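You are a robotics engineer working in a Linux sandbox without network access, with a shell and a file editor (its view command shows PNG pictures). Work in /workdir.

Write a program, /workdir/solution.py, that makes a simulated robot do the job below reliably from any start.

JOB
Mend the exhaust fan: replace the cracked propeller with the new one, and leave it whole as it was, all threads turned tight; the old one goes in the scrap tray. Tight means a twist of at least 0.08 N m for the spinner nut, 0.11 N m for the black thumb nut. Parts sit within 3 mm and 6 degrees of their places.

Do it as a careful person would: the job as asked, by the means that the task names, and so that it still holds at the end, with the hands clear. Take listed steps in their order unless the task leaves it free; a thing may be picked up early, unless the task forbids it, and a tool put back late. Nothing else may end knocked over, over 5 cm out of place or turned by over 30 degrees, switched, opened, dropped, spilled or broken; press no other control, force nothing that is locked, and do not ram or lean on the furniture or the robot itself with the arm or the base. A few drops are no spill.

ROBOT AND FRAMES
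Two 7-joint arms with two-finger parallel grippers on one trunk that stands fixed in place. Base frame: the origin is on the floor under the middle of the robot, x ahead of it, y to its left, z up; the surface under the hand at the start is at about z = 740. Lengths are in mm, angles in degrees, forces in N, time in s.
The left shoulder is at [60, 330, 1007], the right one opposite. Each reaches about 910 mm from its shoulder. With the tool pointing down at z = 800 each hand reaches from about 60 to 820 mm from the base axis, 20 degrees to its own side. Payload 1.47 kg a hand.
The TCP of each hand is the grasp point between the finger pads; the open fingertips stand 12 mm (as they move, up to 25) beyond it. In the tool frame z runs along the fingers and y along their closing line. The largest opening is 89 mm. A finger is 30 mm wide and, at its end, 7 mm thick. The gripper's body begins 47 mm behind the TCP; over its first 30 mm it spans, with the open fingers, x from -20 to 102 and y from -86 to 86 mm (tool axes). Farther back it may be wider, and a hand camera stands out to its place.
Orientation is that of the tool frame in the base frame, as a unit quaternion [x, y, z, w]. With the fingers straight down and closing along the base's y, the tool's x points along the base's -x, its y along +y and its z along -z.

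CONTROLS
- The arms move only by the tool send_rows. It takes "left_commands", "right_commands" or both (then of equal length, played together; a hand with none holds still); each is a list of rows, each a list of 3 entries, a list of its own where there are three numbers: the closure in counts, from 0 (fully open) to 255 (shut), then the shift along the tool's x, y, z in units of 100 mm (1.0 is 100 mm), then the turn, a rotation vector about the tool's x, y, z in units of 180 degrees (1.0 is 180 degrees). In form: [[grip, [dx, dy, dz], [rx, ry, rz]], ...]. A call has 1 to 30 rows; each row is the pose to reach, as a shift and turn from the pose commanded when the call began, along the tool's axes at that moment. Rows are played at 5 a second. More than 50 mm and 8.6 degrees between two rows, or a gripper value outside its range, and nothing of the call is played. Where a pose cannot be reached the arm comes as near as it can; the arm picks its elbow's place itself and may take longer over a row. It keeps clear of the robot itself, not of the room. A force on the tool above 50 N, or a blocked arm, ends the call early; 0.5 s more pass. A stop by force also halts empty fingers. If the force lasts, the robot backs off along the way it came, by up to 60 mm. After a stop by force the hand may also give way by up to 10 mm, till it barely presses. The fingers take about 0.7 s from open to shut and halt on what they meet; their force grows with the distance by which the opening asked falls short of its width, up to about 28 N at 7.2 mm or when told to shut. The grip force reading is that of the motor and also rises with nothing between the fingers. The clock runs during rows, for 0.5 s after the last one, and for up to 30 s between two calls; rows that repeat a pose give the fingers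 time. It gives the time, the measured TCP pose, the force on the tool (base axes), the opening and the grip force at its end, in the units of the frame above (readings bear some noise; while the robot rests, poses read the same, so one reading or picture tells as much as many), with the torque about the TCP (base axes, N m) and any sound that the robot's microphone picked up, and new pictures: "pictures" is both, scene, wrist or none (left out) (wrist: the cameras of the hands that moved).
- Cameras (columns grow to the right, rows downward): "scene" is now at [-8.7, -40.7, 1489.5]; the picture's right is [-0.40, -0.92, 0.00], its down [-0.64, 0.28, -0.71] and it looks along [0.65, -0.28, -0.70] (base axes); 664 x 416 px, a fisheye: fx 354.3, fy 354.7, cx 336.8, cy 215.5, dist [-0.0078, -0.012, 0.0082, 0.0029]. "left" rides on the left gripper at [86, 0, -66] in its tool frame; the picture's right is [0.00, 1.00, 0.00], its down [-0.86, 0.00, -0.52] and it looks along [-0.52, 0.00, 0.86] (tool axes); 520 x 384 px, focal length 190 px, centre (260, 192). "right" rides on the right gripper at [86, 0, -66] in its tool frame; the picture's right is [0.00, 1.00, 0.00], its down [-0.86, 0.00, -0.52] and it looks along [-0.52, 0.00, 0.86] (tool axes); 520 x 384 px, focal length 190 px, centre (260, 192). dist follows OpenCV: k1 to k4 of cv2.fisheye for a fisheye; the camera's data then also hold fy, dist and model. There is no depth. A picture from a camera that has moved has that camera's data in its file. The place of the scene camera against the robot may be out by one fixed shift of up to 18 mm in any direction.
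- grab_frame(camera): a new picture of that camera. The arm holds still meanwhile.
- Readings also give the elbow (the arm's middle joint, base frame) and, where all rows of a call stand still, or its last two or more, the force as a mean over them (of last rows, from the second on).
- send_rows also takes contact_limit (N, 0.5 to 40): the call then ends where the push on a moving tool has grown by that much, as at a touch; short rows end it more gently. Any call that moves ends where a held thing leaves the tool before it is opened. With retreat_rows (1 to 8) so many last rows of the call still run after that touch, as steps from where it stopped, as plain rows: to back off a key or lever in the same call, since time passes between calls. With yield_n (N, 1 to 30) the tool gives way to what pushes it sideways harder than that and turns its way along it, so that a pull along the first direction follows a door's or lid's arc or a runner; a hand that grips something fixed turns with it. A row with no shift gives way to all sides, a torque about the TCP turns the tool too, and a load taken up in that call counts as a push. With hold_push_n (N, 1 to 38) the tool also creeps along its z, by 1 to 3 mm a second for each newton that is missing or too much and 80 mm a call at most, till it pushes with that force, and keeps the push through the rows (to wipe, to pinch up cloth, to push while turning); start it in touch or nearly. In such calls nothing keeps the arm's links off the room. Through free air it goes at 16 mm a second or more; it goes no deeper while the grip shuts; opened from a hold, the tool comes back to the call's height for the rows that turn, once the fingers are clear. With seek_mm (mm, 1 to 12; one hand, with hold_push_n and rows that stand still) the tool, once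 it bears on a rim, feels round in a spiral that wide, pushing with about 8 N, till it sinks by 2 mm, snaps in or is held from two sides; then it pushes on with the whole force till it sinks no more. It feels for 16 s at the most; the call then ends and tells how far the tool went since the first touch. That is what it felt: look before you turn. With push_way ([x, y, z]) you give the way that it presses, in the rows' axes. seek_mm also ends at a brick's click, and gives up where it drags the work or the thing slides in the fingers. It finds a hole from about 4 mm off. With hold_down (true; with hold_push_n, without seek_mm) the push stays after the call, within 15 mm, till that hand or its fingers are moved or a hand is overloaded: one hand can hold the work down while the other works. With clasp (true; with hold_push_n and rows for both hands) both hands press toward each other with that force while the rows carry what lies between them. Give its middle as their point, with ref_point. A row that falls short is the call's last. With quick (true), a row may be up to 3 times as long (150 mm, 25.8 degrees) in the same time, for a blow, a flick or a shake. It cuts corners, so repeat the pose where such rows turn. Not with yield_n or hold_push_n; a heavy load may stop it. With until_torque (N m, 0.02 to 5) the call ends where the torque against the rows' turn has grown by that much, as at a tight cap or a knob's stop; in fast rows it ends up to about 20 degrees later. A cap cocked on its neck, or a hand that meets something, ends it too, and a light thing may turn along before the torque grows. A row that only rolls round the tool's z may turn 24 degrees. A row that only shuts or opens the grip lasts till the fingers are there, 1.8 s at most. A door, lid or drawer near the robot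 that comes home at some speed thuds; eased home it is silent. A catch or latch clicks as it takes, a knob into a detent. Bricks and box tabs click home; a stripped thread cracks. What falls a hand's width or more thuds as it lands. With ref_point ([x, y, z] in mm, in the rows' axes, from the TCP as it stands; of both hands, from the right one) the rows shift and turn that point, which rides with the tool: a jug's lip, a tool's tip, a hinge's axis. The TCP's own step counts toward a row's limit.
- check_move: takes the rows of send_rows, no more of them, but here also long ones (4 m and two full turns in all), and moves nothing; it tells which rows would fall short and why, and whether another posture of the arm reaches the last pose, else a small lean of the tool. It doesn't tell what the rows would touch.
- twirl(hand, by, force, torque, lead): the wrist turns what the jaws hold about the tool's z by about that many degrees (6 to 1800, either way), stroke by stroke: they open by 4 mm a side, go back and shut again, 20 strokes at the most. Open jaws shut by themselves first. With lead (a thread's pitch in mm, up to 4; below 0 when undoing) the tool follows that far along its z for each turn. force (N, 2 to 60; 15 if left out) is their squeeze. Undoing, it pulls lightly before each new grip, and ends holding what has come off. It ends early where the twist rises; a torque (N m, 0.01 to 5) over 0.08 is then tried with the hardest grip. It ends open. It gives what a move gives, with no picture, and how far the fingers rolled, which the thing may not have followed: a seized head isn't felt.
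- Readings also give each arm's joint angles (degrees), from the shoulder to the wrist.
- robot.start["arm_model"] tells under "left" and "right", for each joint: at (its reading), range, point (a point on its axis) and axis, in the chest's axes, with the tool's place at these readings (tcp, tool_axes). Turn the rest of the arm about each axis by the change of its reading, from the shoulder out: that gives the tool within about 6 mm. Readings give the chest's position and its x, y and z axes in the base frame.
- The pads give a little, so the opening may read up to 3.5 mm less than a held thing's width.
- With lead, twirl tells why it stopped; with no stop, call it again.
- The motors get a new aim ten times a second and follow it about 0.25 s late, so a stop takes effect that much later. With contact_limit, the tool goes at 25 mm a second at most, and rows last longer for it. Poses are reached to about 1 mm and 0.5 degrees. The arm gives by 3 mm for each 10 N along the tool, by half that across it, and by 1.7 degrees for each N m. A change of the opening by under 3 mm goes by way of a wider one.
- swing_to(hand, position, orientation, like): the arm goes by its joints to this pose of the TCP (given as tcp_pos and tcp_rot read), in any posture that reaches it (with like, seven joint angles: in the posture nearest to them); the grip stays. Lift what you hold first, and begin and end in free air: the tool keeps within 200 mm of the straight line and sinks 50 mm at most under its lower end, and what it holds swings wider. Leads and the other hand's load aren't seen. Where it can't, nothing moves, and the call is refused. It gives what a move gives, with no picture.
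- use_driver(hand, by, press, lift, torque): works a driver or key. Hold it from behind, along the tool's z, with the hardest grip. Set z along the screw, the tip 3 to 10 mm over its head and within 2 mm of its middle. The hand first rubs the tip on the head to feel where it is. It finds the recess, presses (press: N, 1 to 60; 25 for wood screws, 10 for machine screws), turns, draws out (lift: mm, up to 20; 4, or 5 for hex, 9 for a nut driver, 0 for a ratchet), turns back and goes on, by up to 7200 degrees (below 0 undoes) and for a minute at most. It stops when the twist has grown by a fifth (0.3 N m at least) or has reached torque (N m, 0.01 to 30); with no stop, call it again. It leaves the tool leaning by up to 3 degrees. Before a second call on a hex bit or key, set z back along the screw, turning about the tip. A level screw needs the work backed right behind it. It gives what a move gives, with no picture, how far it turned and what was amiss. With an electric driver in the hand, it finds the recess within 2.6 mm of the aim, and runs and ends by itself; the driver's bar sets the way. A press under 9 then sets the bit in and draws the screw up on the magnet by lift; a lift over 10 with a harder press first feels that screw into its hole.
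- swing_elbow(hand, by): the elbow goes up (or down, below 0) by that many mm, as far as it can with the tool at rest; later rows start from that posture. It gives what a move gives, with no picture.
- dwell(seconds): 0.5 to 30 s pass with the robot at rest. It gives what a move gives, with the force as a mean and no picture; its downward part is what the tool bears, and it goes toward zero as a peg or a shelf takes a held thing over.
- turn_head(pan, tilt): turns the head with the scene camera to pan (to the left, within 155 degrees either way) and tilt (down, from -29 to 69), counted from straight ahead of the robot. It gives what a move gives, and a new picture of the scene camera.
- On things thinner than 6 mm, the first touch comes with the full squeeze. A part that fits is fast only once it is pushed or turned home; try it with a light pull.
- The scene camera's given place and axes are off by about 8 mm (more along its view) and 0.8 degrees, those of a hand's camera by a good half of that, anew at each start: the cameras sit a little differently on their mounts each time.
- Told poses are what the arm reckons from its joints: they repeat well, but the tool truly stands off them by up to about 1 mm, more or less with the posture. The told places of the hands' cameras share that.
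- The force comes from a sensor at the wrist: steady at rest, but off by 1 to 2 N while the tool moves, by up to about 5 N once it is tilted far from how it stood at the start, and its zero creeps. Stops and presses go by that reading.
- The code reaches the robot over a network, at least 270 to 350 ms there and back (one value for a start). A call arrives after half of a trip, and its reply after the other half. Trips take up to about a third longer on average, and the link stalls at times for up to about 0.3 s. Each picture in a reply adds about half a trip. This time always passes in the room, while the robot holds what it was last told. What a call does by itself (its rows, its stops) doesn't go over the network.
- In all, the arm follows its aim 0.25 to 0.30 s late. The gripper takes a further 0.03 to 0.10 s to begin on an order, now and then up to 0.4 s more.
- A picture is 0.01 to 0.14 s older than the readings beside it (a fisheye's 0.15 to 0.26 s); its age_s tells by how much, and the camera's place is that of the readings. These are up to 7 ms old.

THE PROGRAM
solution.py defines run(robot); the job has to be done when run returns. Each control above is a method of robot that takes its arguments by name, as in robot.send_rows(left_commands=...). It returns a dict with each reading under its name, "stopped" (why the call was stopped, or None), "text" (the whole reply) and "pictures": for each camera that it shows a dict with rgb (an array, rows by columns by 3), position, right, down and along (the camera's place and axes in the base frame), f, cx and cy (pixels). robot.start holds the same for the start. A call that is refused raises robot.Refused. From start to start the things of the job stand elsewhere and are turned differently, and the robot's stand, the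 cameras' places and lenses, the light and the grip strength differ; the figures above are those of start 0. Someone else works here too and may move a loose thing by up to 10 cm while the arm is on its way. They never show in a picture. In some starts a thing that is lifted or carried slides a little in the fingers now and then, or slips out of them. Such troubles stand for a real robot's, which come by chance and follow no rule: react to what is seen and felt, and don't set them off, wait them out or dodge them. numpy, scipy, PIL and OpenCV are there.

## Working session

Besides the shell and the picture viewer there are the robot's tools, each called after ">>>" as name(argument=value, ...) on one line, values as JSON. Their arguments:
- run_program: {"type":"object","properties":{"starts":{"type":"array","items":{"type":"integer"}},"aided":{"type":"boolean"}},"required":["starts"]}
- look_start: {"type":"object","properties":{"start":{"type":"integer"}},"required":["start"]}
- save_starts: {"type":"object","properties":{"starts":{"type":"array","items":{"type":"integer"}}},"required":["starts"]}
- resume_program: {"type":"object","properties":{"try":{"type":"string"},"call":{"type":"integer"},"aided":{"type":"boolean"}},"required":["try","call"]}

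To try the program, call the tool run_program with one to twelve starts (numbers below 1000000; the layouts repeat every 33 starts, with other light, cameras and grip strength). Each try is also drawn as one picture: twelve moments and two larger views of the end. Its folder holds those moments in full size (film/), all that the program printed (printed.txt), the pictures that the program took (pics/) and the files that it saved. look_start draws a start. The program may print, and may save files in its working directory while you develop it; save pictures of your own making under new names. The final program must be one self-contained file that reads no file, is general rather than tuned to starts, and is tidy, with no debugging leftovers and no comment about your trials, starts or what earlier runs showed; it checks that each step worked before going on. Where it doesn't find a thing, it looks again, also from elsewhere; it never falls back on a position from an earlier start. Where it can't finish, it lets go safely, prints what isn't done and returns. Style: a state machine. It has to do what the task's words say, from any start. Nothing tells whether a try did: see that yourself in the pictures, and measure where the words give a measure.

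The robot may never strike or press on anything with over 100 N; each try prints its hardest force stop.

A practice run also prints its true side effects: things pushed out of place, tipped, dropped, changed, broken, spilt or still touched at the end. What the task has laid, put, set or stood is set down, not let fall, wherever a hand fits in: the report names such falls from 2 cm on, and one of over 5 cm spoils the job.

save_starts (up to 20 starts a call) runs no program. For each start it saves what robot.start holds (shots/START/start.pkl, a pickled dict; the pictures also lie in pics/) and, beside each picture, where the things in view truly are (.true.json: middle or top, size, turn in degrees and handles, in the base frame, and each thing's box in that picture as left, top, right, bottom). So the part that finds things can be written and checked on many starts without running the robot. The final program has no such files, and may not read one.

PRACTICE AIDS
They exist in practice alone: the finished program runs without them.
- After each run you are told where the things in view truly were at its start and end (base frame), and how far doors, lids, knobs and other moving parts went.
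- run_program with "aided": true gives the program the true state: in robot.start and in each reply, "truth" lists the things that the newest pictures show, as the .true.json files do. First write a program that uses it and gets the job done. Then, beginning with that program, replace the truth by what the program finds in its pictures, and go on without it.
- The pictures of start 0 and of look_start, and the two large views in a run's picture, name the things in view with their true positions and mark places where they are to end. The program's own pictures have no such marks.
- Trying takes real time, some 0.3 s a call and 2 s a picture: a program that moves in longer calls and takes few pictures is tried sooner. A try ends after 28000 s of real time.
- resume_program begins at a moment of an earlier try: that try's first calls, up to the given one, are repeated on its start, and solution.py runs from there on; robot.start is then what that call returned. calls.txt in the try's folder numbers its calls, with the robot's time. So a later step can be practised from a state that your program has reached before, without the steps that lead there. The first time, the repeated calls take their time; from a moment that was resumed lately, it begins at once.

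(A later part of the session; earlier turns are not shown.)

```bash
cd /workdir && cat src/p2_find.py
```

```text
# ---------------------------------------------------------------- the parts

@dataclass(frozen=True)
class Kind:
    """A kind of part. Heights are counted from its foot."""
    name: str
    colour: object
    rings: tuple      # (radius, height) pairs that outline the round piece the fingers hold
    holes: tuple      # (radius, height) pairs of the mouths of its bore
    mark: float       # height of the point on its axis that is looked for
    span: float       # radius of the whole part
    grasp: float      # height of the fingertips when they hold it
    seat: float       # the foot's height above the floor when it is on the fan
    entry: float      # the foot's height above the floor where it meets its stud or shaft
    pitch: float = 0.0
    tight: float = 0.0    # the twist in N m from which it counts as tight

    @property
    def width(self):
        return 2 * max(radius for radius, _ in self.rings)

    @property
    def height(self):
        return self.rings[-1][1]

    @property
    def bladed(self):
        return bool(self.holes) and not self.pitch

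    @property
    def least_opening(self):
        """Fingers that shut farther than this do not hold it, however it lies."""
        return min(self.width, self.height) - 4

    @property
    def open_grip(self):
        return grip_for(self.width + 11)


NUT = Kind("thumb nut", dark, rings=((10.1, 0), (10.1, 12)), holes=((2.6, 0), (2.6, 12)),
           mark=6, span=11, grasp=1.5, seat=804, entry=813, pitch=0.8, tight=0.11)
SPINNER = Kind("spinner nut", red, rings=((11.3, 0), (11.3, 10.5), (9.0, 14.3), (3.0, 16)), holes=((3.6, 0),),
               mark=8, span=12, grasp=3, seat=793, entry=804, pitch=1.0, tight=0.08)
GUARD = Kind("guard", teal, rings=((16.8, 20), (16.8, 27.5), (14.5, 30)), holes=(),
             mark=25, span=130, grasp=21, seat=802, entry=813)
OLD = Kind("cracked propeller", brown, rings=((15.6, 0), (15.6, 26)), holes=((4.3, 26),),
           mark=26, span=76, grasp=18, seat=767, entry=804)
NEW = replace(OLD, name="new propeller", colour=blue)
BLADE_HEIGHT = 12.0


def propeller_score(kind, rgb, seen, step):
    """How much each cell of a plan looks like the middle of a propeller."""
    distance = np.hypot(*grid(95, step))
    kernel = contrast(distance < 70, distance > 85) + contrast(distance < 15, distance > 85)
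    return match(kind.colour(rgb) * seen, kernel) / 1.5


def knob_score(kind, rgb, seen, step):
    """How much each cell of a plan looks like the middle of a solid round piece that stands out on all sides."""
    radius = kind.width / 2
    x, y = grid(radius + 13, step)
    distance, sector = np.hypot(x, y), np.floor(np.degrees(np.arctan2(y, x)) / 45) % 8
    values = (-2 * np.log(rgb.mean(axis=-1) + 0.05) if kind is NUT else kind.colour(rgb)).astype(np.float32)
    disc = (distance < radius - 2.5) / (distance < radius - 2.5).sum()
    rims = [(distance > radius + 7) & (distance < radius + 13) & (sector == index) for index in range(8)]
    around = np.max([match(values, rim / rim.sum()) for rim in rims], axis=0)
    return (match(cv2.erode(values, np.ones((2, 2))), disc) - around) * ramp(match(kind.colour(rgb) * seen, disc), 0.5, 0.8)


def spot_part(view, kind, guess, radius, others=()):
    """Rough foot point of a part that stands at guess's height within radius of it, or None.

    others are the foot points of like parts that are not the one sought.
    """
    step, score_of, height = (3.0, propeller_score, BLADE_HEIGHT) if kind.bladed else (1.5, knob_score, kind.mark)
    points, rgb, seen = view.plan(guess + height * UP, radius + (95 if kind.bladed else 30), step)
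    allowed = apart(points, guess) <= radius
    for other in others:
        allowed &= apart(points, view.behind(other + height * UP, guess[2] + height)) > kind.width
    score, point = peak(score_of(kind, rgb, seen, step) * allowed, points)
    return at(point, guess[2]) if score > 0.5 else None


def shading(kind, rgb, step):
    """A plan in which the part reads high and what is round it low; a black part's bore reads higher, another's low."""
    if kind is NUT:
        return -np.log(np.clip(rgb.mean(axis=-1), 0.1, 1.0))

    def filled(values):
        return cv2.morphologyEx(values, cv2.MORPH_CLOSE, disc(6.5 / step))

    cover, level = kind.colour(rgb), rgb.max(axis=-1)
    lit = ramp(level / (filled(cover * level) + 0.01), 0.5, 0.8) if kind.holes else 1
    return lit * (cover if kind.bladed else filled(cover))


def stencil(view, kind, mark, axis, step):
    """How the round piece of a part with this mark and axis reads in a plan through the mark, and the window to match."""
    middle, directions = round((kind.width / 2 + 11) / step), hoop(axis)

    def shape(rings):
        image = np.zeros((2 * middle + 1,) * 2, np.float32)
        if rings:
            points = np.concatenate([mark + (radius - step / 2) * directions + (height - kind.mark) * axis for radius, height in rings])
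            cells = (view.behind(points, mark[2]) - mark)[:, 1::-1] / step + middle
            cv2.fillConvexPoly(image, cv2.convexHull(np.round(16 * cells).astype(np.int32)), 1.0, shift=4)
        return image

    body, top_shows = shape(kind.rings), axis @ (view.position - mark) > 0
    bore = shape([hole for hole in kind.holes if (hole[1] > 0) == top_shows])
    window = shape([(10, kind.height)]) if kind.bladed else cv2.dilate(body, disc(5 / step))
    return body + (1.5 if kind is NUT else -1) * bore, window


def match_part(view, kind, mark, radius, axes=(UP,), step=0.5):
    """For each axis, how well the part matches within radius of mark, and where on the level plane through it."""
    points, rgb, seen = view.plan(mark, radius + kind.width / 2 + 11, step)
    values, near = shading(kind, rgb, step), (apart(points, mark) <= radius) & seen
    return [peak(likeness(values, *stencil(view, kind, mark, axis, step)) * near, points) for axis in axes]


def fit_part(view, kind, foot, radius=8):
    """Exact foot point of a part that stands upright at foot's height and near it, or None."""
    (score, mark), = match_part(view, kind, foot + kind.mark * UP, radius)
    return at(mark, foot[2]) if score > 0.45 else None


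def wide_axis(views, kind, mark):
    """The axis of a guard or a propeller: the one that puts its rim where the pictures show it."""
    radii, height = ((71.0, 79.0), BLADE_HEIGHT) if kind.bladed else ((GUARD_RING - 1, GUARD_RING + 3), TAB_THICKNESS)

    def rim_score(axis):
        points = mark + (height - kind.mark) * axis + np.array(radii)[:, None, None] * hoop(axis)
        score = 0.0
        for view in views:
            (inner, outer), seen = view.read(view.project(points))
            edge = kind.colour(inner) - kind.colour(outer) if kind.bladed else ramp(inner[:, 2] / (outer[:, 2] + 0.02), 1.05, 1.3)
            score += (edge * seen.all(axis=0)).mean()
        return score

    axis = max((tilted(tilt, way) for tilt in range(0, 40, 2) for way in range(0, 360, 6)), key=rim_score)
    return axis if axis[2] < 0.99 else UP


def blade_yaw(view, kind, foot):
    """Bearing of a propeller's blades, up to quarter turns."""
    angles = np.arange(0.0, 360.0, 3.0)
    points = foot + BLADE_HEIGHT * UP + np.arange(30.0, 62.0, 2.0)[:, None, None] * unit(angles)
    rgb, seen = view.read(view.project(points))
    known = seen * (1 - black(rgb))
    cover = kind.colour(rgb)
    wave = ((cover - (cover * known).sum() / (known.sum() + 1e-6)) * known * np.exp(4j * np.radians(angles))).sum()
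    return math.degrees(np.angle(wave)) / 4


def tab_outline():
    """Points and normals round the guard's two tabs, for a guard that lies along x."""
    run = np.arange(GUARD_RING + 8, STUD_RADIUS + 0.1, 2.5)[:, None] * unit(0.0)
    end = unit(np.arange(-75.0, 76.0, 15.0))
    sides = [np.tile(unit(angle), (len(run), 1)) for angle in (90.0, -90.0)]
    normals = np.concatenate([*sides, end])
    points = np.concatenate([run, run, np.tile(STUD_RADIUS * unit(0.0), (len(end), 1))]) + TAB_HALF * normals
    return np.concatenate([points, -points]) + UP * TAB_THICKNESS, np.concatenate([normals, -normals])


TAB_POINTS, TAB_NORMALS = tab_outline()


def tab_border(inner, outer):
    return white(inner) * ramp(inner[..., 2] - outer[..., 2], 0.05, 0.15)


def fit_tabs(view, foot):
    """The guard's place and the bearing of its tabs, or None."""
    angles = np.arange(0.0, 180.0, 1.0)
    run = np.concatenate([np.arange(-116.0, -95.0, 2.0), np.arange(96.0, 117.0, 2.0)])[:, None, None]

    def whiteness(sideways):
        rgb, seen = view.read(view.project(foot + UP * TAB_THICKNESS + run * unit(angles) + sideways * unit(angles + 90)))
        return (white(rgb) * seen).mean(axis=0)

    yaw = angles[(whiteness(-4) + whiteness(0) + whiteness(4) - whiteness(-12) - whiteness(12)).argmax()]
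    values, agreed = fit_outline([view], lambda v, _: (turned(TAB_POINTS, v[2]) + at(v, foot[2]), turned(TAB_NORMALS, v[2])),
                                 [*foot[:2], yaw], (5, 5, 5), tab_border, (6, 3))
    return Spot(at(values, foot[2]), values[2]) if agreed.reshape(2, -1).mean(axis=1).min() > 0.3 else None


def triangulate(views, kind, marks):
    """The mark and the axis of a part that two views show roughly at these marks; or None."""
    axes = [UP] + [-UP] * (kind is SPINNER) + list(unit(np.arange(0.0, 360.0 if kind is SPINNER else 180.0, 12.0))) * bool(kind.pitch)
    for radius, step in ((max(kind.width, 0.6 * kind.span), 1.0), (8, 0.75), (3, 0.5)):
        matches = zip(*(match_part(view, kind, mark, radius, axes, step) for view, mark in zip(views, marks)))
        axis, best = max(zip(axes, matches), key=lambda entry: sum(score for score, _ in entry[1]))
        scores, points = zip(*best)
        mark, miss = crossing(views, points)
        if not TABLE_Z - 30 < mark[2] < PLATE_Z + 60:
            return None
        marks = [mark] * len(views)
    resting = TABLE_Z + (kind.mark if axis[2] else kind.width / 2)
    if miss > 4 or min(scores) < 0.5 or np.mean(scores) < 0.66 or mark[2] < resting - 8:
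        return None
    if mark[2] < resting + kind.width / 4.5:
        mark = np.mean([view.behind(point, resting) for view, point in zip(views, points)], axis=0)
    elif not kind.pitch:
        axis = wide_axis(views, kind, mark)
    return mark, axis


def find_part(views, kind, guess, radius, others=()):
    """Exact place of a part near guess, on the table or above it, from two views; or None.

    A guard whose tabs do not show has no yaw.
    """
    for z in (guess[2], TABLE_Z, PLATE_Z + 8):
        feet = [spot_part(view, kind, at(guess, z), radius, others) for view in views]
        if all(foot is not None for foot in feet):
            found = triangulate(views, kind, [foot + kind.mark * UP for foot in feet])
            if found:
                mark, axis = found
                foot = mark - kind.mark * axis
                if kind is GUARD:
                    tabs = first_of(fit_tabs(view, foot) for view in views)
                    return Spot(foot, tabs and tabs.yaw, axis)
                return Spot(foot, blade_yaw(views[0], kind, foot) if kind.bladed else 0.0, axis)
    return None


# ---------------------------------------------------------------- the fan, the tray, the table

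PLATE_POINTS, PLATE_NORMALS = rounded_square(PLATE_HALF, PLATE_CORNER, 7.0)


def plate_border(inner, outer):
    return cream(inner) * (1 - 0.9 * cream(outer)) * ramp(outer.mean(axis=-1), 0.35, 0.50)


def plate_outline(values, view):
    """The plate's edge for a fan at (x, y) whose studs lie along the given bearing."""
    points = turned(PLATE_POINTS, values[2] + 45) + at(values, PLATE_Z)
    normals = turned(PLATE_NORMALS, values[2] + 45)
    flank_shows = ((view.position - points) * normals).sum(axis=1) > 0
    return points - 2 * UP * flank_shows[:, None], normals


def spot_fan(view, guess, radius):
    """Rough place of the cream plate within radius of guess, or None."""
    step = 4.0
    points, rgb, seen = view.plan(at(guess, PLATE_Z), radius + 170, step)
    values = (cream(rgb) - 0.4) * seen * (1 - black(rgb))
    near = apart(points, guess) <= radius
    best, spot = 0.3, None
    for yaw in np.arange(0.0, 90.0, 5.0):
        x, y = grid(170, step, yaw + 45)
        box = np.maximum(abs(x), abs(y))
        kernel = contrast((box < PLATE_HALF) & (np.hypot(x, y) > 92), (box > PLATE_HALF) & (box < PLATE_HALF + 14))
        score, point = peak(match(values, kernel) * near, points)
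        if score > best:
            best, spot = score, Spot(point, yaw)
    return spot


def fit_fan(view, fan):
    """Exact place of the fan near where it was, or None unless two sides at right angles agree."""
    values, agreed = fit_outline([view], plate_outline, [*fan.point[:2], fan.yaw], (30, 30, 10), plate_border, (12, 5, 3))
    sides = agreed.reshape(2, 2, -1).sum(axis=(0, 2))
    if sides.min() < 8 or sides.sum() < 28:
        return None
    return Spot(at(values, PLATE_Z), values[2])


def find_fan(view, fan):
    """The fan's exact place, where it was or as far off as it may have been pushed; or None."""
    found = fit_fan(view, fan)
    if found is None or apart(found.point, fan.point) > 6:
        rough = spot_fan(view, fan.point, 140)
        if rough is not None:
            return fit_fan(view, Spot(rough.point, fan.yaw + wrap(rough.yaw - fan.yaw, 90)))
    return found


def calibrate(views, fan):
    """The hand camera's mounting error and the fan's place, from several views of the plate."""
    def outline(values, view):
        index = 9 + 6 * views.index(view)
        return plate_outline(values, view.remount(values[3:9] + values[index:index + 6]))

    start = [*fan.point[:2], fan.yaw] + [0.0] * (6 + 6 * len(views))
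    spread = [50, 50, 20] + [5, 5, 5, 0.5, 0.5, 0.5] + [0.3, 0.3, 0.3, 0.05, 0.05, 0.05] * len(views)
    values, agreed = fit_outline(views, outline, start, spread, plate_border, (18, 8, 4, 3))
    if agreed.reshape(len(views), -1).sum(axis=1).min() < 45:
        return None
    return values[3:9], Spot(at(values, PLATE_Z), values[2])


def studs(fan):
    """The two studs' points at the plate's height, the one nearer to the robot first."""
    return sorted((fan.point + STUD_RADIUS * unit(fan.yaw + turn) for turn in (0, 180)), key=lambda point: point[0])


def off_plate(fan, points):
    """How far the points lie outside the plate, seen from above."""
    return abs(turned(points - fan.point, -fan.yaw - 45)[..., :2]).max(axis=-1) - PLATE_HALF


def fan_solids(fan, points):
    """The pieces of the fan, each as (how far the points are beside it, its top)."""
    x, y = np.moveaxis(abs(turned(points - fan.point, -fan.yaw - 45)[..., :2]), -1, 0)
    radius = np.hypot(x, y)
    plate = np.max([off_plate(fan, points), DUCT_RADIUS - radius, PLATE_Z - 5 - points[..., 2]], axis=0)
    return [(plate, PLATE_Z), (abs(radius - DUCT_RADIUS - 2) - 2, PLATE_Z), (np.hypot(x - LEG_OFFSET, y - LEG_OFFSET) - 8, PLATE_Z),
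            (np.maximum(np.minimum(x, y) - 6, radius - DUCT_RADIUS), STRUT_TOP), (radius - MOTOR_RADIUS, MOTOR_TOP),
            (radius - 4, SHAFT_TOP), *((apart(points, stud) - 3, STUD_TOP) for stud in studs(fan))]


def tray_solids(tray, points):
    box = abs(turned(points - tray.point, -tray.yaw)[..., :2]).max(axis=-1) - TRAY_HALF
    return [(box, TRAY_FLOOR), (abs(box + 3) - 4, TRAY_RIM)]


def part_solids(kind, foot, points):
    radius = apart(points, foot)
    return [(radius - kind.width / 2, foot[2] + kind.height), (radius - min(kind.span, GUARD_RING), foot[2] + 0.6 * kind.height)]


def nut_share(view, stud):
    """How much of a thumb nut shows on this stud, from 0 to 1."""
    return view.share(dark, at(stud, NUT.seat + NUT.height) + 6.5 * CIRCLE)


def neutral(rgb):
    r, g, b, level = shares(rgb)
    return (np.maximum(abs(r - b), abs(r + b - 2 * g)) < 0.11) & (level > 0.5)


FLOOR_POINTS, FLOOR_NORMALS = rounded_square(TRAY_HALF - 7, 16.0, 8.0)


def floor_outline(values, view):
    """The edge of the tray's floor, or its rim where that hides the floor."""
    normals = turned(FLOOR_NORMALS, values[2])
    floor = turned(FLOOR_POINTS, values[2]) + at(values, TRAY_FLOOR)
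    rim = floor + 5 * normals + UP * (TRAY_RIM - TRAY_FLOOR)
    extents = [((edge - view.position) * normals).sum(axis=1) / (view.position[2] - edge[:, 2]) for edge in (floor, rim)]
    return np.where((extents[0] < extents[1])[:, None], floor, rim), normals


def floor_border(inner, outer):
    level = outer.mean(axis=-1)
    return neutral(inner) * ramp(inner.mean(axis=-1) - level, 0.05, 0.25) * (level > 0.35) * (brown(outer) < 0.3)


def spot_tray(view, guess, radius, least):
    """Rough place of the tray, a light grey square between darker walls, within radius of guess; or None."""
    step, run = 3.0, 45
    shrink = (view.position[2] - TRAY_RIM) / (view.position[2] - TRAY_FLOOR)
    best, spot = least, None
    for yaw in np.arange(0.0, 90.0, 4.0):
        points, rgb, seen = view.plan(at(guess, TRAY_RIM), radius + 110, step, yaw)
        known = (seen & (brown(rgb) < 0.3) & (rgb.mean(axis=-1) > 0.35)).astype(np.float32)
        level = np.log(rgb.mean(axis=-1) + 0.05)
        sides = []
        for axis, sign in ((0, 1), (1, 1), (0, -1), (1, -1)):
            away = sign * unit(yaw + 90 * axis) @ (guess - view.position)
            offset = min(TRAY_HALF - 2, (TRAY_HALF - 7) * shrink - away * (1 - shrink))
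            both = np.roll(known, sign, axis) * np.roll(known, -sign, axis)
            drop = ramp(np.roll(level, sign, axis) - np.roll(level, -sign, axis), 0.06, 0.20) * both
            drop = cv2.dilate(drop.astype(np.float32), np.ones((3, 1) if axis == 0 else (1, 3)))
            window = (run, 1) if axis == 0 else (1, run)
            side = (cv2.blur(drop, window) + 0.04) / (cv2.blur(both, window) + 0.12)
            sides.append(np.roll(np.minimum(side, 1), -sign * round(offset / step), axis))
        stained = cv2.blur(known * ~neutral(rgb), (run, run))
        score = (np.mean(sides, axis=0) + np.min(sides, axis=0)) / 2 - 2 * stained
        score, point = peak(score * (apart(points, guess) <= radius), points)
        if score > best:
            best, spot = score, Spot(at(point, TRAY_FLOOR), yaw)
    return spot


def fit_tray(view, tray):
    """Exact place of the tray near where it was, or None unless two sides at right angles agree."""
    values, agreed = fit_outline([view], floor_outline, [*tray.point[:2], tray.yaw], (15, 15, 5), floor_border, (10, 5))
    return Spot(at(values, TRAY_FLOOR), values[2]) if agreed.reshape(2, 2, -1).sum(axis=(0, 2)).min() >= 8 else None


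def find_tray(view, guess, radius):
    """Place of the tray within radius of guess, or None."""
    rough = spot_tray(view, guess, radius, 0.55)
    return rough and (fit_tray(view, rough) or rough)


def free_place(views, fan, wish, span, taken, usable):
    """The bare spot of table nearest to wish with room for a part of this span, or None.

    Where a white arm hides the table in one view, the next one counts. taken lists (point, span)
    of places to keep clear; usable(points) masks where the hand can work.
    """
    step, bare, hidden = 5.0, False, True
    for view in views:
        points, rgb, seen = view.plan(at(wish, TABLE_Z), 420, step)
        bright = rgb.mean(axis=-1) > 1.45
        bare, hidden = bare | hidden & seen & neutral(rgb) & ~bright, hidden & bright
    bare = cv2.medianBlur(bare.astype(np.uint8), 3)
    room = cv2.distanceTransform(np.pad(bare, 1), cv2.DIST_L2, 5)[1:-1, 1:-1] * step
    for point, other in taken:
        room = np.minimum(room, apart(points, point) - other)
    fits = (room > span + 12) & (off_plate(fan, points) > max(span + 15, 120)) & usable(points)
    score = np.minimum(room - span, 45) * 3 - apart(points, wish)
    return peak(np.where(fits, score, -np.inf), points)[1] if fits.any() else None
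```

```bash
cd /workdir && cat src/p3_arm.py
```

```text
# ---------------------------------------------------------------- the arms

SHUT, FULL_OPENING = 255, 88.8
FINGER_LENGTH, WRIST_LENGTH, SHOULDER_OFFSET, ARM_REACH = 25.0, 247.0, 76.0, 632.0
LEANS = (-22.0, -12.0, 0.0, 12.0, 22.0, 32.0, 45.0, 60.0)
POINTING_DOWN = Rotation.from_quat([0, 1, 0, 0])


class Trouble(Exception):
    """A step did not work out; it may be tried again."""


class Place(Enum):
    FAN = "on the fan"
    TABLE = "on the table"
    TRAY = "in the tray"
    HAND = "in a hand"
    LOST = "somewhere near its spot"


@dataclass(eq=False)
class Part:
    """One part, and what is known about it."""
    kind: Kind
    stud: int = None
    place: Place = Place.FAN
    spot: Spot = None
    undone: float = 0.0    # how far a nut is turned back from its seat
    tight: bool = False
    shifts: int = 0        # how often it was seen to have shifted in the fingers


@dataclass
class Hold:
    """A part in the fingers."""
    part: Part
    hang: float          # the fingertips' height over its foot
    twist: float         # its yaw against the hand's
    lean: float          # the hand's lean for setting it down
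    tilt: float = 0.0    # how far its axis is then off the upright, toward the camera's side


@dataclass(frozen=True)
class Pose:
    """Where the fingertips are, the hand's yaw, and how far it leans to reach farther."""
    tip: np.ndarray
    yaw: float
    lean: float = 0.0

    @property
    def grip_point(self):
        return np.array([-self.lean / 4, 0.0, FINGER_LENGTH])

    def tool(self):
        rotation = Rotation.from_euler("ZY", [self.yaw, self.lean], degrees=True) * POINTING_DOWN
        return self.tip - rotation.apply(self.grip_point), rotation

    def raised(self, rise):
        return replace(self, tip=self.tip + rise * UP)

    def at_height(self, z, line=UP):
        return replace(self, tip=self.tip + line * (z - self.tip[2]) / line[2])

    def turned_to(self, yaw):
        return replace(self, yaw=yaw)

    def toward(self, other, share):
        return Pose(self.tip + share * (other.tip - self.tip), self.yaw + share * (other.yaw - self.yaw),
                    self.lean + share * (other.lean - self.lean))

    def hull(self, opening):
        """Points on the outside of the hand."""
        position, rotation = self.tool()
        return position + rotation.apply(hand_shape(opening).copy())


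@lru_cache
def hand_shape(opening):
    """Points on the fingers, the gripper's body and the wrist, in the tool's axes."""
    points = []
    for up in range(0, 72, 8):
        half, thick = np.interp(up, (40, 55), (15, 10)), np.interp(up, (0, 20, 40, 55), (7, 12, 22, 30))
        points += product((-half, 0, half), np.outer((-1, 1), opening / 2 + np.linspace(0, thick, 3)).flat, [up])
    across = np.linspace(-1, 1, 11) * (opening / 2 + 34)
    points += product(np.linspace(-20, 20, 5), across, (72, 87, 102))
    points += product(np.linspace(35, 102, 6), (-35, -12, 12, 35), [72])
    points += [(*(48 * direction[:2]), up) for direction in CIRCLE[::4] for up in range(105, 260, 25)]
    return np.array(points) * [1, 1, -1] + FINGER_LENGTH * UP


def finger_dip(lean):
    """How far a leaning finger's corner hangs below the grip point."""
    return (15 - abs(lean) / 4) * math.sin(math.radians(abs(lean)))


def half_stroke(lean):
    """How far the wrist can turn either way about the upright with this lean."""
    return 119.0 if not lean else 54.0 if lean < 25 else 45.0


def grip_for(opening):
    return round(SHUT * (1 - min(opening / FULL_OPENING, 1)))


class Arm:
    """One arm with its gripper and its camera."""

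    def __init__(self, robot, name):
        self.robot, self.name = robot, name
        self.side = 1 if name == "left" else -1
        self.shoulder = np.array(robot.start["chest position"]) + [60.0, 330.0 * self.side, 0.0]
        self.grip, self.hold, self.parked, self.mount_error = 0, None, False, None
        self.take_readings(robot.start)
        self.start_afresh(Pose(self.position, self.facing(self.position)))
        picture = robot.start["pictures"][name]
        self.eye = self.rotation.inv().apply(np.array(picture["position"]) - self.position)
        self.eye_axes = self.rotation.inv().apply([picture[axis] for axis in ("right", "down", "along")])
        self.grey = table_colour(picture["rgb"])

    def take_readings(self, reply):
        self.reply = reply
        self.position = np.array(reply[self.name + "_tcp_pos"], float)
        self.rotation = Rotation.from_quat(reply[self.name + "_tcp_rot"])
        self.force = np.array(reply[self.name + "_wrist_force"], float)
        self.opening = reply[self.name + "_gripper_width"]

    @property
    def twist(self):
        """The torque about the upright through the fingertips; a nut that is tightened makes it rise."""
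        lever = -self.rotation.apply(self.pose.grip_point) / 1000
        return self.reply[self.name + "_wrist_torque"][2] + np.cross(lever, self.force)[2]

    def measured(self, near):
        """The pose that the readings give, with its angles counted near to those of near."""
        x, y, _ = self.rotation.as_matrix().T
        lean = math.degrees(math.asin(np.clip(x[2], -1, 1)))
        pose = Pose(self.position, near.yaw + wrap(bearing(y) - 90 - near.yaw), near.lean if abs(lean - near.lean) < 2 else lean)
        return replace(pose, tip=self.position + self.rotation.apply(pose.grip_point))

    def start_afresh(self, near):
        """Take the measured pose as the commanded one, from which the next rows count."""
        self.pose, self.aim = self.measured(near), (self.position, self.rotation)

    # ---- what the arm can reach

    def facing(self, point):
        """The yaw with the camera on the far side, where the wrist is in the middle of its range."""
        return bearing(point - self.shoulder) + 180

    def nearest_yaw(self, point, yaw, period):
        return self.facing(point) + wrap(yaw - self.facing(point), period)

    def reaches(self, pose):
        position, rotation = pose.tool()
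        wrist = position - rotation.apply(WRIST_LENGTH * UP) - self.shoulder
        within = math.hypot(math.hypot(*wrist[:2]) - SHOULDER_OFFSET, wrist[2]) <= ARM_REACH
        return within and abs(pose.yaw - self.facing(pose.tip)) < 125

    def lean_for(self, tips, turn=0.0):
        """The least lean with which the hand, turned that far from facing them, gets to all the points."""
        return next((lean for lean in (0.0, 12.0, 22.0) if all(self.reaches(Pose(tip, self.facing(tip) + turn, lean)) for tip in tips)), 32.0)

    def manages(self, poses):
        """Whether the robot's own check finds these poses, one after the other, in reach."""
        return "fall short" not in self.robot.check_move(**self.rows([(self.grip, pose) for pose in poses]))["text"]

    def viewpoint(self, point, distance, yaw=None, leans=(0.0, 12.0, 24.0), slant=14.0, side=0.0):
        """A pose from which the camera sees the point at this distance, clear of the fingers.

        The line of sight is off the fingers' direction by slant toward them and by side to their side.
        """
        yaw = self.facing(point) if yaw is None else yaw
        sight = np.array([-math.tan(math.radians(slant)), math.tan(math.radians(side)), 1.0])
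        sight *= distance / np.linalg.norm(sight)
        for lean in leans if abs(yaw - self.facing(point)) < 60 else leans[:1]:
            pose = Pose(point, yaw, lean)
            pose = replace(pose, tip=point + pose.tool()[1].apply(pose.grip_point - self.eye - sight))
            if self.reaches(pose):
                return pose
        inward = unit(bearing(self.shoulder - pose.tip))
        steps = (replace(pose, tip=pose.tip + back * inward) for back in range(5, 300, 5))
        return next((nearer for nearer in steps if self.reaches(nearer)), pose)

    # ---- moves

    def rows(self, steps):
        origin, back = self.aim[0], self.aim[1].inv()
        tools = [(grip, *pose.tool()) for grip, pose in steps]
        return {self.name + "_commands": [[grip, (back.apply(position - origin) / 100).tolist(), ((back * rotation).as_rotvec() / math.pi).tolist()]
                                          for grip, position, rotation in tools]}

    def play(self, steps, may_fall_short=False, **options):
        """Play (grip, pose) steps as rows. True if a touch or a twist that was asked for ended them."""
        while len(steps) > 30:
            if self.play(steps[:24], may_fall_short, **{key: options[key] for key in options if key != "pictures"}):
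                return True
            steps = steps[24:]
        start, was_empty, self.parked = self.pose, self.opening < 3, False
        self.take_readings(self.robot.send_rows(**self.rows(steps), **options))
        self.grip, goal = steps[-1]
        stopped, text = self.reply["stopped"] or "", self.reply["text"]
        if was_empty and "left the tool" in stopped:    # a drop that the opening has already told of
            self.start_afresh(start)
            return self.play(steps, may_fall_short, **options)
        short = "out of reach" in text and np.linalg.norm(self.position - goal.tool()[0]) > 2
        if "on the row's line" in text:
            way = goal.tip - start.tip
            self.pose = start.toward(goal, (self.measured(goal).tip - start.tip) @ way / (way @ way + 1e-9))
            self.aim = self.pose.tool()
        elif stopped or short or "hold_push_n" in options:
            self.start_afresh(start.toward(goal, 0.5))
        else:
            self.pose, self.aim = goal, goal.tool()
        if self.hold and (self.opening < self.hold.part.kind.least_opening or "left the tool" in stopped):
            part, self.hold = self.hold.part, None
            passed = self.pose.toward(start, min(1, 70 / (apart(start.tip, self.pose.tip) + 1)))
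            part.place, part.spot = Place.LOST, Spot(at(passed.tip, TABLE_Z), part.spot.yaw)
            raise Trouble(f"the {part.kind.name} has left the fingers")
        expected = options.keys() & {"contact_limit", "until_torque", "hold_push_n"} and "its limit" not in stopped
        if (stopped and not expected) or (short and not may_fall_short):
            raise Trouble(f"the {self.name} hand did not get there: {stopped or 'out of reach'}")
        return bool(stopped)

    def path(self, poses, step=35.0):
        """Steps through the poses, short enough for one row each."""
        steps, last = [], self.pose
        for pose in poses:
            turn = math.hypot(pose.yaw - last.yaw, pose.lean - last.lean)
            count = max(1, math.ceil(np.linalg.norm(pose.tip - last.tip) / step - 1e-6), math.ceil(turn / 8.0 - 1e-6))
            steps += [(self.grip, last.toward(pose, i / count)) for i in range(1, count + 1)]
            last = pose
        return steps

    def move(self, *poses, step=35.0, may_fall_short=False):
        steps = self.path([self.pose, *poses], step)
        self.play(steps + steps[-1:], may_fall_short)

    def look(self, *poses):
        """Move through the poses, come to rest and take a picture."""
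        steps = self.path([self.pose, *poses])
        self.play(steps + steps[-1:] * 2, may_fall_short=True, pictures="wrist")
        position, rotation = self.aim
        drift = Rotation.from_rotvec(0.3 * (rotation.inv() * self.rotation).as_rotvec())
        self.aim = position + 0.5 * (self.position - position), rotation * drift
        view = View(self.reply["pictures"][self.name], self.position + self.rotation.apply(self.eye),
                    self.rotation.apply(self.eye_axes), self.grey)
        return view if self.mount_error is None else view.remount(self.mount_error)

    def feel(self, z, creep=8.0, limit=3.0, line=UP):
        """Go down or up along line to this height, creeping over the last stretch. True if something stops the hand."""
        start, goal = self.pose, self.pose.at_height(z, line)
        way = np.linalg.norm(goal.tip - start.tip)
        fast = max(way - creep, 0.0)
        marks = np.concatenate([np.linspace(0, fast, math.ceil(fast / 4.5) + 1)[1:],
                                np.linspace(fast, way, math.ceil((way - fast) / 1.3) + 1)[1:], [way]])
        return self.play([(self.grip, start.toward(goal, mark / max(way, 1e-6))) for mark in marks], contact_limit=limit)

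    def seek(self):
        """Press down lightly and feel round for the hole."""
        self.play([(self.grip, self.pose)] * 3, hold_push_n=5, seek_mm=4, push_way=self.aim[1].inv().apply(-UP).tolist())

    def set_grip(self, grip):
        self.play([(self.grip, self.pose), (grip, self.pose), (grip, self.pose)])

    def turning(self, goal, grip, rate=None):
        """Steps that set the grip and then turn the hand about the upright through its fingertips."""
        start = self.pose
        count = max(1, math.ceil(abs(goal.yaw - start.yaw) / (rate or (8.4 if start.lean else 23.9)) - 1e-6))
        first = [(self.grip, start)] + [(grip, start)] * (grip != self.grip)
        return first + [(grip, start.toward(goal, i / count)) for i in range(1, count + 1)]

    def turn_freely(self, yaw, grip):
        """Set the grip and swing the hand round to this yaw."""
        rate, options = (22.5, {"quick": True}) if self.pose.lean else (None, {})
        steps = self.turning(self.pose.turned_to(yaw), grip, rate)
        self.play(steps + steps[-1:], **options)

    def tugs(self, steps, free_force):
        """After the steps, pull up a little. True if what the fingers grip holds them down."""
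        pose = steps[-1][1]
        self.play(steps + [(SHUT, pose.raised(2))] + [(SHUT, pose.raised(4))] * 2)
        self.pose = pose
        return self.force[2] < free_force - 2.3

    def park(self):
        """Rise and swing out of the way, into a posture with room at every joint."""
        if self.parked:
            return
        tip = np.array([380.0, 400.0 * self.side, 975.0])
        pose = Pose(tip, self.facing(tip))
        if self.pose.tip[2] < 930:
            risen = self.pose.at_height(max(self.pose.tip[2], 855))
            self.move(risen, risen.toward(pose, 0.4).at_height(935), may_fall_short=True)
        position, rotation = pose.tool()
        self.take_readings(self.robot.swing_to(hand=self.name, position=position.tolist(), orientation=rotation.as_quat().tolist(),
                                               like=[-10, -20, 0, 120, 0, 70, 0]))
        self.start_afresh(pose)
        if self.reply["stopped"]:
            raise Trouble(f"the {self.name} hand did not get clear: {self.reply['stopped']}")
        self.aim, self.pose, self.parked = (position, rotation), pose, True
```

```bash
cd /workdir && sed -n 1,400p src/p4_job.py
```

```text
# ---------------------------------------------------------------- the job

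OVER_FAN, OVER_TABLE = 845.0, 785.0    # least heights of a carried part's foot
THREAD_TURN = 2300.0                   # about how far a nut turns between tight and free
WORK_AREA = np.array([550.0, 0.0, TABLE_Z])
MOST_SETBACKS = 10                     # in any one state


class State(Enum):
    SURVEY = "find the fan"
    NUTS_OFF = "undo the thumb nuts"
    GUARD_OFF = "lift the guard off"
    SPINNER_OFF = "undo the spinner nut"
    SCRAP = "put the cracked propeller in the scrap tray"
    PROPELLER_ON = "fit the new propeller"
    SPINNER_ON = "tighten the spinner nut"
    GUARD_ON = "put the guard back"
    NUTS_ON = "tighten the thumb nuts"
    INSPECT = "check the mended fan"
    DONE = "done"
    RECOVER = "put things in order after a setback"
    ABANDON = "give up"


class Job:
    """What is known about the table, and one method for each state."""

    def __init__(self, robot):
        self.robot = robot
        self.arms = self.left, self.right = Arm(robot, "left"), Arm(robot, "right")
        self.fan = self.tray = self.blades = self.overview = None
        self.scene_shift = np.zeros(3)
        self.nuts = [Part(NUT, 0), Part(NUT, 1)]
        self.guard, self.spinner, self.old, self.new = Part(GUARD), Part(SPINNER), Part(OLD), Part(NEW, place=Place.TABLE)
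        self.parts = [*self.nuts, self.guard, self.spinner, self.old, self.new]
        self.task, self.setbacks, self.failed_grips = State.SURVEY, Counter(), []

    # ---- getting about

    def seat(self, part):
        """The part's foot point when it is on the fan."""
        return at(self.fan.point if part.stud is None else studs(self.fan)[part.stud], part.kind.seat)

    def bystanders(self, part):
        """The other parts that stand at a known place, each with its foot point."""
        return [(other, self.seat(other) if other.place is Place.FAN else other.spot.point) for other in self.parts
                if other is not part and (other.place is Place.FAN or other.place is not Place.HAND and other.spot)]

    def nearest_arm(self, *points):
        return min(self.arms, key=lambda arm: max(apart(arm.shoulder, point) for point in points))

    def arm_for(self, *points):
        """The arm that is best placed for these points, made ready."""
        return self.ready(self.nearest_arm(*points))

    def ready(self, arm):
        """Clear the other arm away and see that this one's camera is calibrated."""
        (self.right if arm is self.left else self.left).park()
        if arm.mount_error is None:
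            self.calibrate(arm)
        return arm

    def room(self, part, points):
        """How far the points keep clear of everything but this part; below 0 they come too near."""
        solids = fan_solids(self.fan, points) + (tray_solids(self.tray, points) if self.tray else [])
        for other, foot in self.bystanders(part):
            solids += part_solids(other.kind, foot, points)
        z = points[..., 2] - 1
        return min(z.min() - TABLE_Z, *(np.maximum(beside - 4, z - top).min() for beside, top in solids))

    def route(self, arm, goal):
        """Poses that take the hand, and what it holds, to goal without touching the fan."""
        start = arm.pose
        span, hang = (arm.hold.part.kind.span, arm.hold.hang) if arm.hold else (35.0, 4.0)
        turn = math.hypot(goal.yaw - start.yaw, goal.lean - start.lean)
        way = apart(start.tip, goal.tip)
        if way < 5 and turn < 3:
            return [goal]
        count = max(math.ceil(way / 26), math.ceil(turn / 8))
        poses = [start.toward(goal, i / count) for i in range(count + 1)]
        floors = np.array([hang + (OVER_FAN if off_plate(self.fan, pose.tip) < span + 30 else OVER_TABLE) for pose in poses])
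        index = np.arange(count + 1)
        floors = (floors - 20 * abs(index[:, None] - index)).max(axis=1)
        poses = [pose.at_height(max(pose.tip[2], floor)) for pose, floor in zip(poses, floors)]
        return poses + [goal] * bool(poses[-1].tip[2] > goal.tip[2])

    def look_from(self, arm, goal):
        return arm.look(*self.route(arm, goal))

    def look_at(self, arm, point, distance, **options):
        """A picture of the point from about this far, with the fingers and what they hold kept above the fan."""
        while True:
            pose = arm.viewpoint(point, distance, **options)
            if pose.tip[2] > (OVER_TABLE if off_plate(self.fan, pose.tip) > 110 else OVER_FAN) + (arm.hold.hang + 20 if arm.hold else 4):
                return self.look_from(arm, pose)
            distance += 10

    def peek(self, arm, point, distance, way, tilt):
        """A picture of the point, taken from the side with this bearing and so far off the upright."""
        yaw = arm.facing(point) + np.clip(wrap(way + 180 - arm.facing(point)), -110, 110)
        x, y, z = turned(tilted(tilt, way), -yaw)
        return self.look_at(arm, point, distance, yaw=yaw, leans=(0.0,), slant=bearing((z, -x)), side=bearing((z, -y)))

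    def scene(self, pan=-8, tilt=52):
        view = View(self.robot.turn_head(pan=pan, tilt=tilt)["pictures"]["scene"])
        view.position = view.position + self.scene_shift
        return view

    # ---- finding things

    def calibrate(self, arm):
        """Measure the fan and the mounting of the arm's camera from three sides."""
        views = []
        for turn, distance, lean in ((-100, 230, 0.0), (0, 215, 20.0), (100, 200, 0.0)):
            yaw = arm.facing(self.fan.point) + turn * arm.side
            views.append(self.look_at(arm, self.fan.point, distance, yaw=yaw, leans=(lean,)))
            self.follow_fan(spot_fan(views[-1], self.fan.point, 140))
        result = calibrate(views, self.fan)
        if result is None:
            raise Trouble("the views of the fan do not agree")
        arm.mount_error, self.fan = result
        return views

    def follow_fan(self, rough):
        if rough is None:
            raise Trouble("the fan is not where it was seen")
        self.fan = Spot(rough.point, self.fan.yaw + wrap(rough.yaw - self.fan.yaw, 90))

    def hover(self, arm, pose_over_fan):
        """Go to the pose that pose_over_fan() gives and measure the fan from there; follow it if it has moved."""
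        for _ in range(4):
            view = self.look_from(arm, pose_over_fan())
            found = find_fan(view, self.fan)
            if found is None:
                wide = self.look_at(arm, self.fan.point, 270)
                self.follow_fan(find_fan(wide, self.fan) or spot_fan(self.scene(), self.fan.point, 300))
                continue
            moved, self.fan = apart(found.point, self.fan.point), found
            if moved < 10:
                return view
        raise Trouble("the fan cannot be measured")

    def sightings(self, arm, last, spot_in):
        """Rough places to look at: where a thing was, then wherever spot_in(view, guess, radius) sees it."""
        if last is not None:
            yield last
            facing = arm.facing(last)
            for yaw in (facing, facing - 90, facing + 90):
                yield spot_in(self.look_at(arm, at(last, TABLE_Z), 290, yaw=yaw, slant=18), last, 190)
            for way in sorted(self.fan.yaw + np.array([45, 135, 225, 315]), key=lambda way: unit(way) @ (self.fan.point - last))[:3]:
                point = at(self.fan.point + 100 * unit(way), TABLE_Z)
                yield spot_in(self.peek(arm, point, 250, way, 42), point, 130)
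        arm.park()
        for pan, tilt in ((-8, 52), (-30, 55), (15, 62)):
            yield spot_in(self.scene(pan, tilt), WORK_AREA, 480)
        for ahead, sideways in ((-240, 180), (-240, 0), (-240, -180), (-40, 220 * arm.side), (80, 220 * arm.side)):
            point = at(self.fan.point + [ahead, sideways, 0], TABLE_Z)
            yield spot_in(self.look_at(arm, point, 290, slant=18), point, 190)

    def close_views(self, arm, part, guess):
        """Pictures of a part near guess from one side after another; near the fan, first past its plate."""
        kind, distance = part.kind, 180 + 0.5 * part.kind.span
        if kind.pitch and off_plate(self.fan, guess) < 25:
            outward = bearing(guess - self.fan.point)
            for turn, tilt in ((130, 20), (230, 20)) if self.in_duct(guess) else ((-30, 35), (30, 35), (0, 42)):
                yield self.peek(arm, guess, distance, outward + turn, tilt)
        yaw = arm.nearest_yaw(guess, part.spot.yaw - 90, 180) if kind is GUARD else arm.facing(guess)
        for side, slant in ((16, 12), (-16, 12), (0, 30)):
            yield self.look_at(arm, guess, distance, yaw=yaw, slant=slant, side=side)
        yield self.look_at(arm, guess, distance, yaw=arm.nearest_yaw(guess, yaw + 90, 180))

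    def in_duct(self, point):
        return apart(point, self.fan.point) < DUCT_RADIUS and point[2] < PLATE_Z - 10

    def measure(self, arm, part, guess, twins):
        """Look at a part near guess till two views agree on its place; or None."""
        views, found = [], None
        for view in self.close_views(arm, part, guess):
            found = first_of(find_part([other, view], part.kind, guess, radius, twins) for radius in (40, 150) for other in views) or found
            if found and found.yaw is not None:
                break
            views.append(view)
        return found

    def search(self, arm, part):
        """Find a loose part and measure how it lies. False if it is nowhere to be seen."""
        kind, last = part.kind, part.spot
        twins = [foot for other, foot in self.bystanders(part) if other.kind is kind and other.place is not Place.LOST]

        def spot_in(view, near, radius):
            return first_of(spot_part(view, kind, at(near, z), radius, twins) for z in (TABLE_Z, PLATE_Z + 8))

        for guess in self.sightings(arm, last and last.point, spot_in):
            for _ in range(2):
                if guess is None:
                    break
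                spot = self.measure(arm, part, guess, twins)
                if spot and apart(spot.point, guess) < 45:
                    part.spot = self.settle(part, spot)
                    return True
                guess = spot and spot.point
        return False

    def settle(self, part, spot):
        """A measured spot, with what pictures cannot tell taken from what is known of the part."""
        kind, last = part.kind, part.spot
        if kind is GUARD:
            return replace(spot, yaw=last.yaw if spot.yaw is None else last.yaw + wrap(spot.yaw - last.yaw, 180))
        if kind is NUT and spot.axis @ last.axis < 0:
            return Spot(spot.point + kind.height * spot.axis, spot.yaw, -spot.axis)
        if kind.bladed and apart(spot.point, self.fan.point) < 4 and spot.point[2] < kind.seat + 12:
            return Spot(self.seat(part), spot.yaw)
        return spot

    def locate_tray(self, arm):
        def spot_in(view, near, radius):
            spot = spot_tray(view, near, radius, 0.3)
            return spot and spot.point

        for guess in self.sightings(arm, self.tray and self.tray.point, spot_in):
            found = guess is not None and find_tray(self.look_at(arm, guess, 250), guess, 130)
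            if found:
                self.tray = found
                return
        raise Trouble("the scrap tray is nowhere to be seen")

    def parking_place(self, arm):
        """A bare spot in front of the fan for the held part, if possible leaving room for a guard that is still on."""
        views, hold = [self.scene(), self.overview], arm.hold
        taken = [(foot, other.kind.span + 20) for other, foot in self.bystanders(hold.part) if other.place is not Place.FAN]
        taken += [(self.tray.point, 1.42 * TRAY_HALF)] if self.tray else []

        def choose(hand, span, lean, avoid):
            def usable(points, nearest):
                distance = apart(points, hand.shoulder)
                ahead = (points[..., 0] > max(250, self.fan.point[0] - 370)) & (points[..., 1] * hand.side > -170)
                return ahead & (distance > nearest + 4.5 * np.clip(lean, 0, 32)) & (distance < 630 + 3 * min(lean, 0))

            wish = self.fan.point + [-260, 70 * hand.side, 0]
            return first_of(free_place(views, self.fan, wish, span, avoid, lambda points: usable(points, nearest)) for nearest in (330, 250))

        kept = choose(self.nearest_arm(self.fan.point), GUARD.span, 0, taken) if self.guard.place is Place.FAN else None
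        lists = [taken + [(kept, GUARD.span + 20)]] * (kept is not None) + [taken]
        point = first_of(choose(arm, max(hold.part.kind.span, 22, 0.7 * hold.lean), hold.lean, avoid) for avoid in lists)
        if point is None:
            raise Trouble(f"there is no room on the table for the {hold.part.kind.name}")
        return point

    # ---- handling parts

    @staticmethod
    def gripping(kind, foot, pose):
        """The pose, turned like the given one, in which the fingers hold a part that stands on foot."""
        return replace(pose, tip=foot + (kind.grasp + finger_dip(pose.lean)) * UP)

    def grasp(self, arm, kind, foot, pose):
        """Straddle the part that stands on foot, coming down from above, and shut the fingers."""
        goal = self.gripping(kind, foot, pose)
        arm.move(goal.at_height(arm.pose.tip[2]))
        if arm.feel(goal.tip[2], creep=4) and arm.pose.tip[2] > goal.tip[2] + 4:
            raise Trouble(f"the fingers met something over the {kind.name}")
        arm.set_grip(SHUT)
        self.check_grip(arm, kind)

    @staticmethod
    def check_grip(arm, kind):
        if abs(arm.opening - kind.width) > 3:
            raise Trouble(f"the fingers do not have the {kind.name}")

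    @staticmethod
    def take(arm, part, spot):
        """Count the part that stands at spot as held."""
        arm.hold = Hold(part, arm.pose.tip[2] - spot.point[2], spot.yaw - arm.pose.yaw, arm.pose.lean)
        part.place, part.spot = Place.HAND, spot

    @staticmethod
    def leave(arm, place):
        """Count the held part as standing where it is."""
        hold, arm.hold = arm.hold, None
        hold.part.spot = Spot(arm.pose.tip - hold.hang * UP, arm.pose.yaw + hold.twist, tilted(-hold.tilt, arm.pose.yaw))
        hold.part.place = Place.LOST if hold.tilt else place

    def let_go(self, arm, place):
        """Open the fingers, raise them clear of the part and look at it."""
        kind = arm.hold.part.kind
        self.leave(arm, place)
        arm.set_grip(kind.open_grip)
        return arm.look(arm.pose.raised(10), arm.pose.raised(45))

    def pick(self, arm, part, lean=0.0, yaws_for=None):
        """Pick a loose part up, with at least this lean. yaws_for(spot) lists the yaws that will do, the best first."""
        kind = part.kind
        for _ in range(3):
            if not self.search(arm, part):
                raise Trouble(f"the {kind.name} is nowhere to be seen")
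            foot = part.spot.point
            if not part.spot.upright or foot[2] > TABLE_Z + 1:
                part.place = Place.LOST
                raise Trouble(f"the {kind.name} does not stand on the table")
            lean = max(lean, arm.lean_for([foot + 50 * UP]))
            yaws = yaws_for(part.spot) if yaws_for else [arm.facing(foot) + turn for turn in sorted(range(-105, 106, 15), key=abs)]
            poses = [self.gripping(kind, foot, Pose(foot, yaw, lean)) for yaw in yaws]
            pose = min(poses, key=lambda pose: (not arm.reaches(pose), max(0, -self.room(part, pose.hull(kind.width + 11)))))
            arm.grip = kind.open_grip
            again = fit_part(self.look_from(arm, pose.at_height(foot[2] + kind.height + 22)), kind, foot)
            if again is not None and apart(again, foot) < 4:
                part.spot.point = (foot + again) / 2
                self.grasp(arm, kind, part.spot.point, pose)
                self.take(arm, part, part.spot)
                arm.move(arm.pose.raised(6), arm.pose.raised(25))
                return
        raise Trouble(f"the {kind.name} does not stay put")

    def set_down(self, arm, point, place):
        """Carry the held part to point, lower it till it stands, let go and see that it is there."""
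        part, hang = arm.hold.part, arm.hold.hang
        kind, facing = part.kind, arm.facing(point)
        yaw = np.clip(arm.pose.yaw, facing - 110, facing + 110) if kind is GUARD else facing
        arm.move(*self.route(arm, Pose(point + (hang + 30) * UP, yaw, arm.hold.lean)))
        level = point[2] + hang
        askew = kind.span * (0.2 * (place is not Place.TRAY) + min(abs(math.radians(arm.hold.tilt)), 1))
        if not arm.feel(level - 14, creep=22) or arm.pose.tip[2] > level + 9 + askew:
            raise Trouble(f"the {kind.name} did not come to stand")
        standing = fit_part(self.let_go(arm, place), kind, point, 12)
        if part.place is not Place.LOST:
            if standing is None:
                part.place = Place.LOST
                raise Trouble(f"the {kind.name} is not where it was set down")
            part.spot.point = standing

    def put_aside(self, arm, place=Place.TABLE):
        """Put the held part out of the way: the cracked propeller in the tray, any other on the table."""
        if arm.hold.part is self.old:
            self.discard(arm)
        else:
            self.set_down(arm, self.parking_place(arm), place)

    def discard(self, arm):
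        """Set the held propeller down in the tray, wherever that is now, and see that it lies there."""
        over = Pose(at(self.tray.point, OVER_TABLE + 20 + arm.hold.hang), arm.facing(self.tray.point), arm.hold.lean)
        found = fit_tray(self.look_from(arm, over), self.tray)
        if found:
            self.tray = found
        else:
            self.locate_tray(arm)
        self.set_down(arm, self.tray.point, Place.TRAY)
        self.locate_tray(arm)
        if apart(self.old.spot.point, self.tray.point) > 30:
            self.old.place = Place.LOST
            raise Trouble("the cracked propeller does not show in the tray")

    def lift_off(self, arm, part, spot):
        """Draw the gripped part off its stud or shaft. False if it is still fast."""
        self.take(arm, part, spot)
        gripped = arm.pose
        if not arm.feel(part.kind.entry + arm.hold.hang + 8, creep=0, limit=4):
            return True
        self.leave(arm, Place.FAN)
        arm.move(gripped, step=5)
        return False

    def take_off(self, arm, part, lean, yaw_for):
        """Lift a part that merely sits on the fan."""
        def over():
            return Pose(at(self.fan.point, max(OVER_FAN + 5, part.kind.seat + part.kind.height + 30)), yaw_for(), lean)

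        arm.grip = part.kind.open_grip
        self.hover(arm, over)
        self.grasp(arm, part.kind, self.seat(part), over())
        if not self.lift_off(arm, part, Spot(self.seat(part), self.fan.yaw)):
            raise Trouble(f"the {part.kind.name} is still fast")

    def offer(self, arm, yaw_for, turn=0.0):
        """Bring the held part down over its stud or shaft, turned on by so much, and feel for it if need be.

        Gives the upward force that the hand reads while it hangs free.
        """
        part, lean = arm.hold.part, arm.hold.lean
        kind, level = part.kind, part.kind.entry + arm.hold.hang

        def over():
            return Pose(at(self.seat(part), level + 22), yaw_for(), lean)

        for _ in range(3):
            self.check_hold(arm, self.hover(arm, over))
            ready = over().turned_to(over().yaw + turn)
            arm.move(ready, ready.raised(-14))
            free_force = arm.force[2]
            touched = arm.feel(level - 8, creep=13)
            if kind is NUT and not touched:
                arm.hold.tilt = 180
                raise Trouble("the thumb nut slides over its stud, so it is upside down")
            if arm.pose.tip[2] > level - 1.8:
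                arm.seek()
            if arm.pose.tip[2] < level - 1.8 and (touched if kind.pitch else self.push_home(arm)):
                return free_force
            arm.move(arm.pose.at_height(ready.tip[2]), step=8)
        raise Trouble(f"the {kind.name} does not go on")
```

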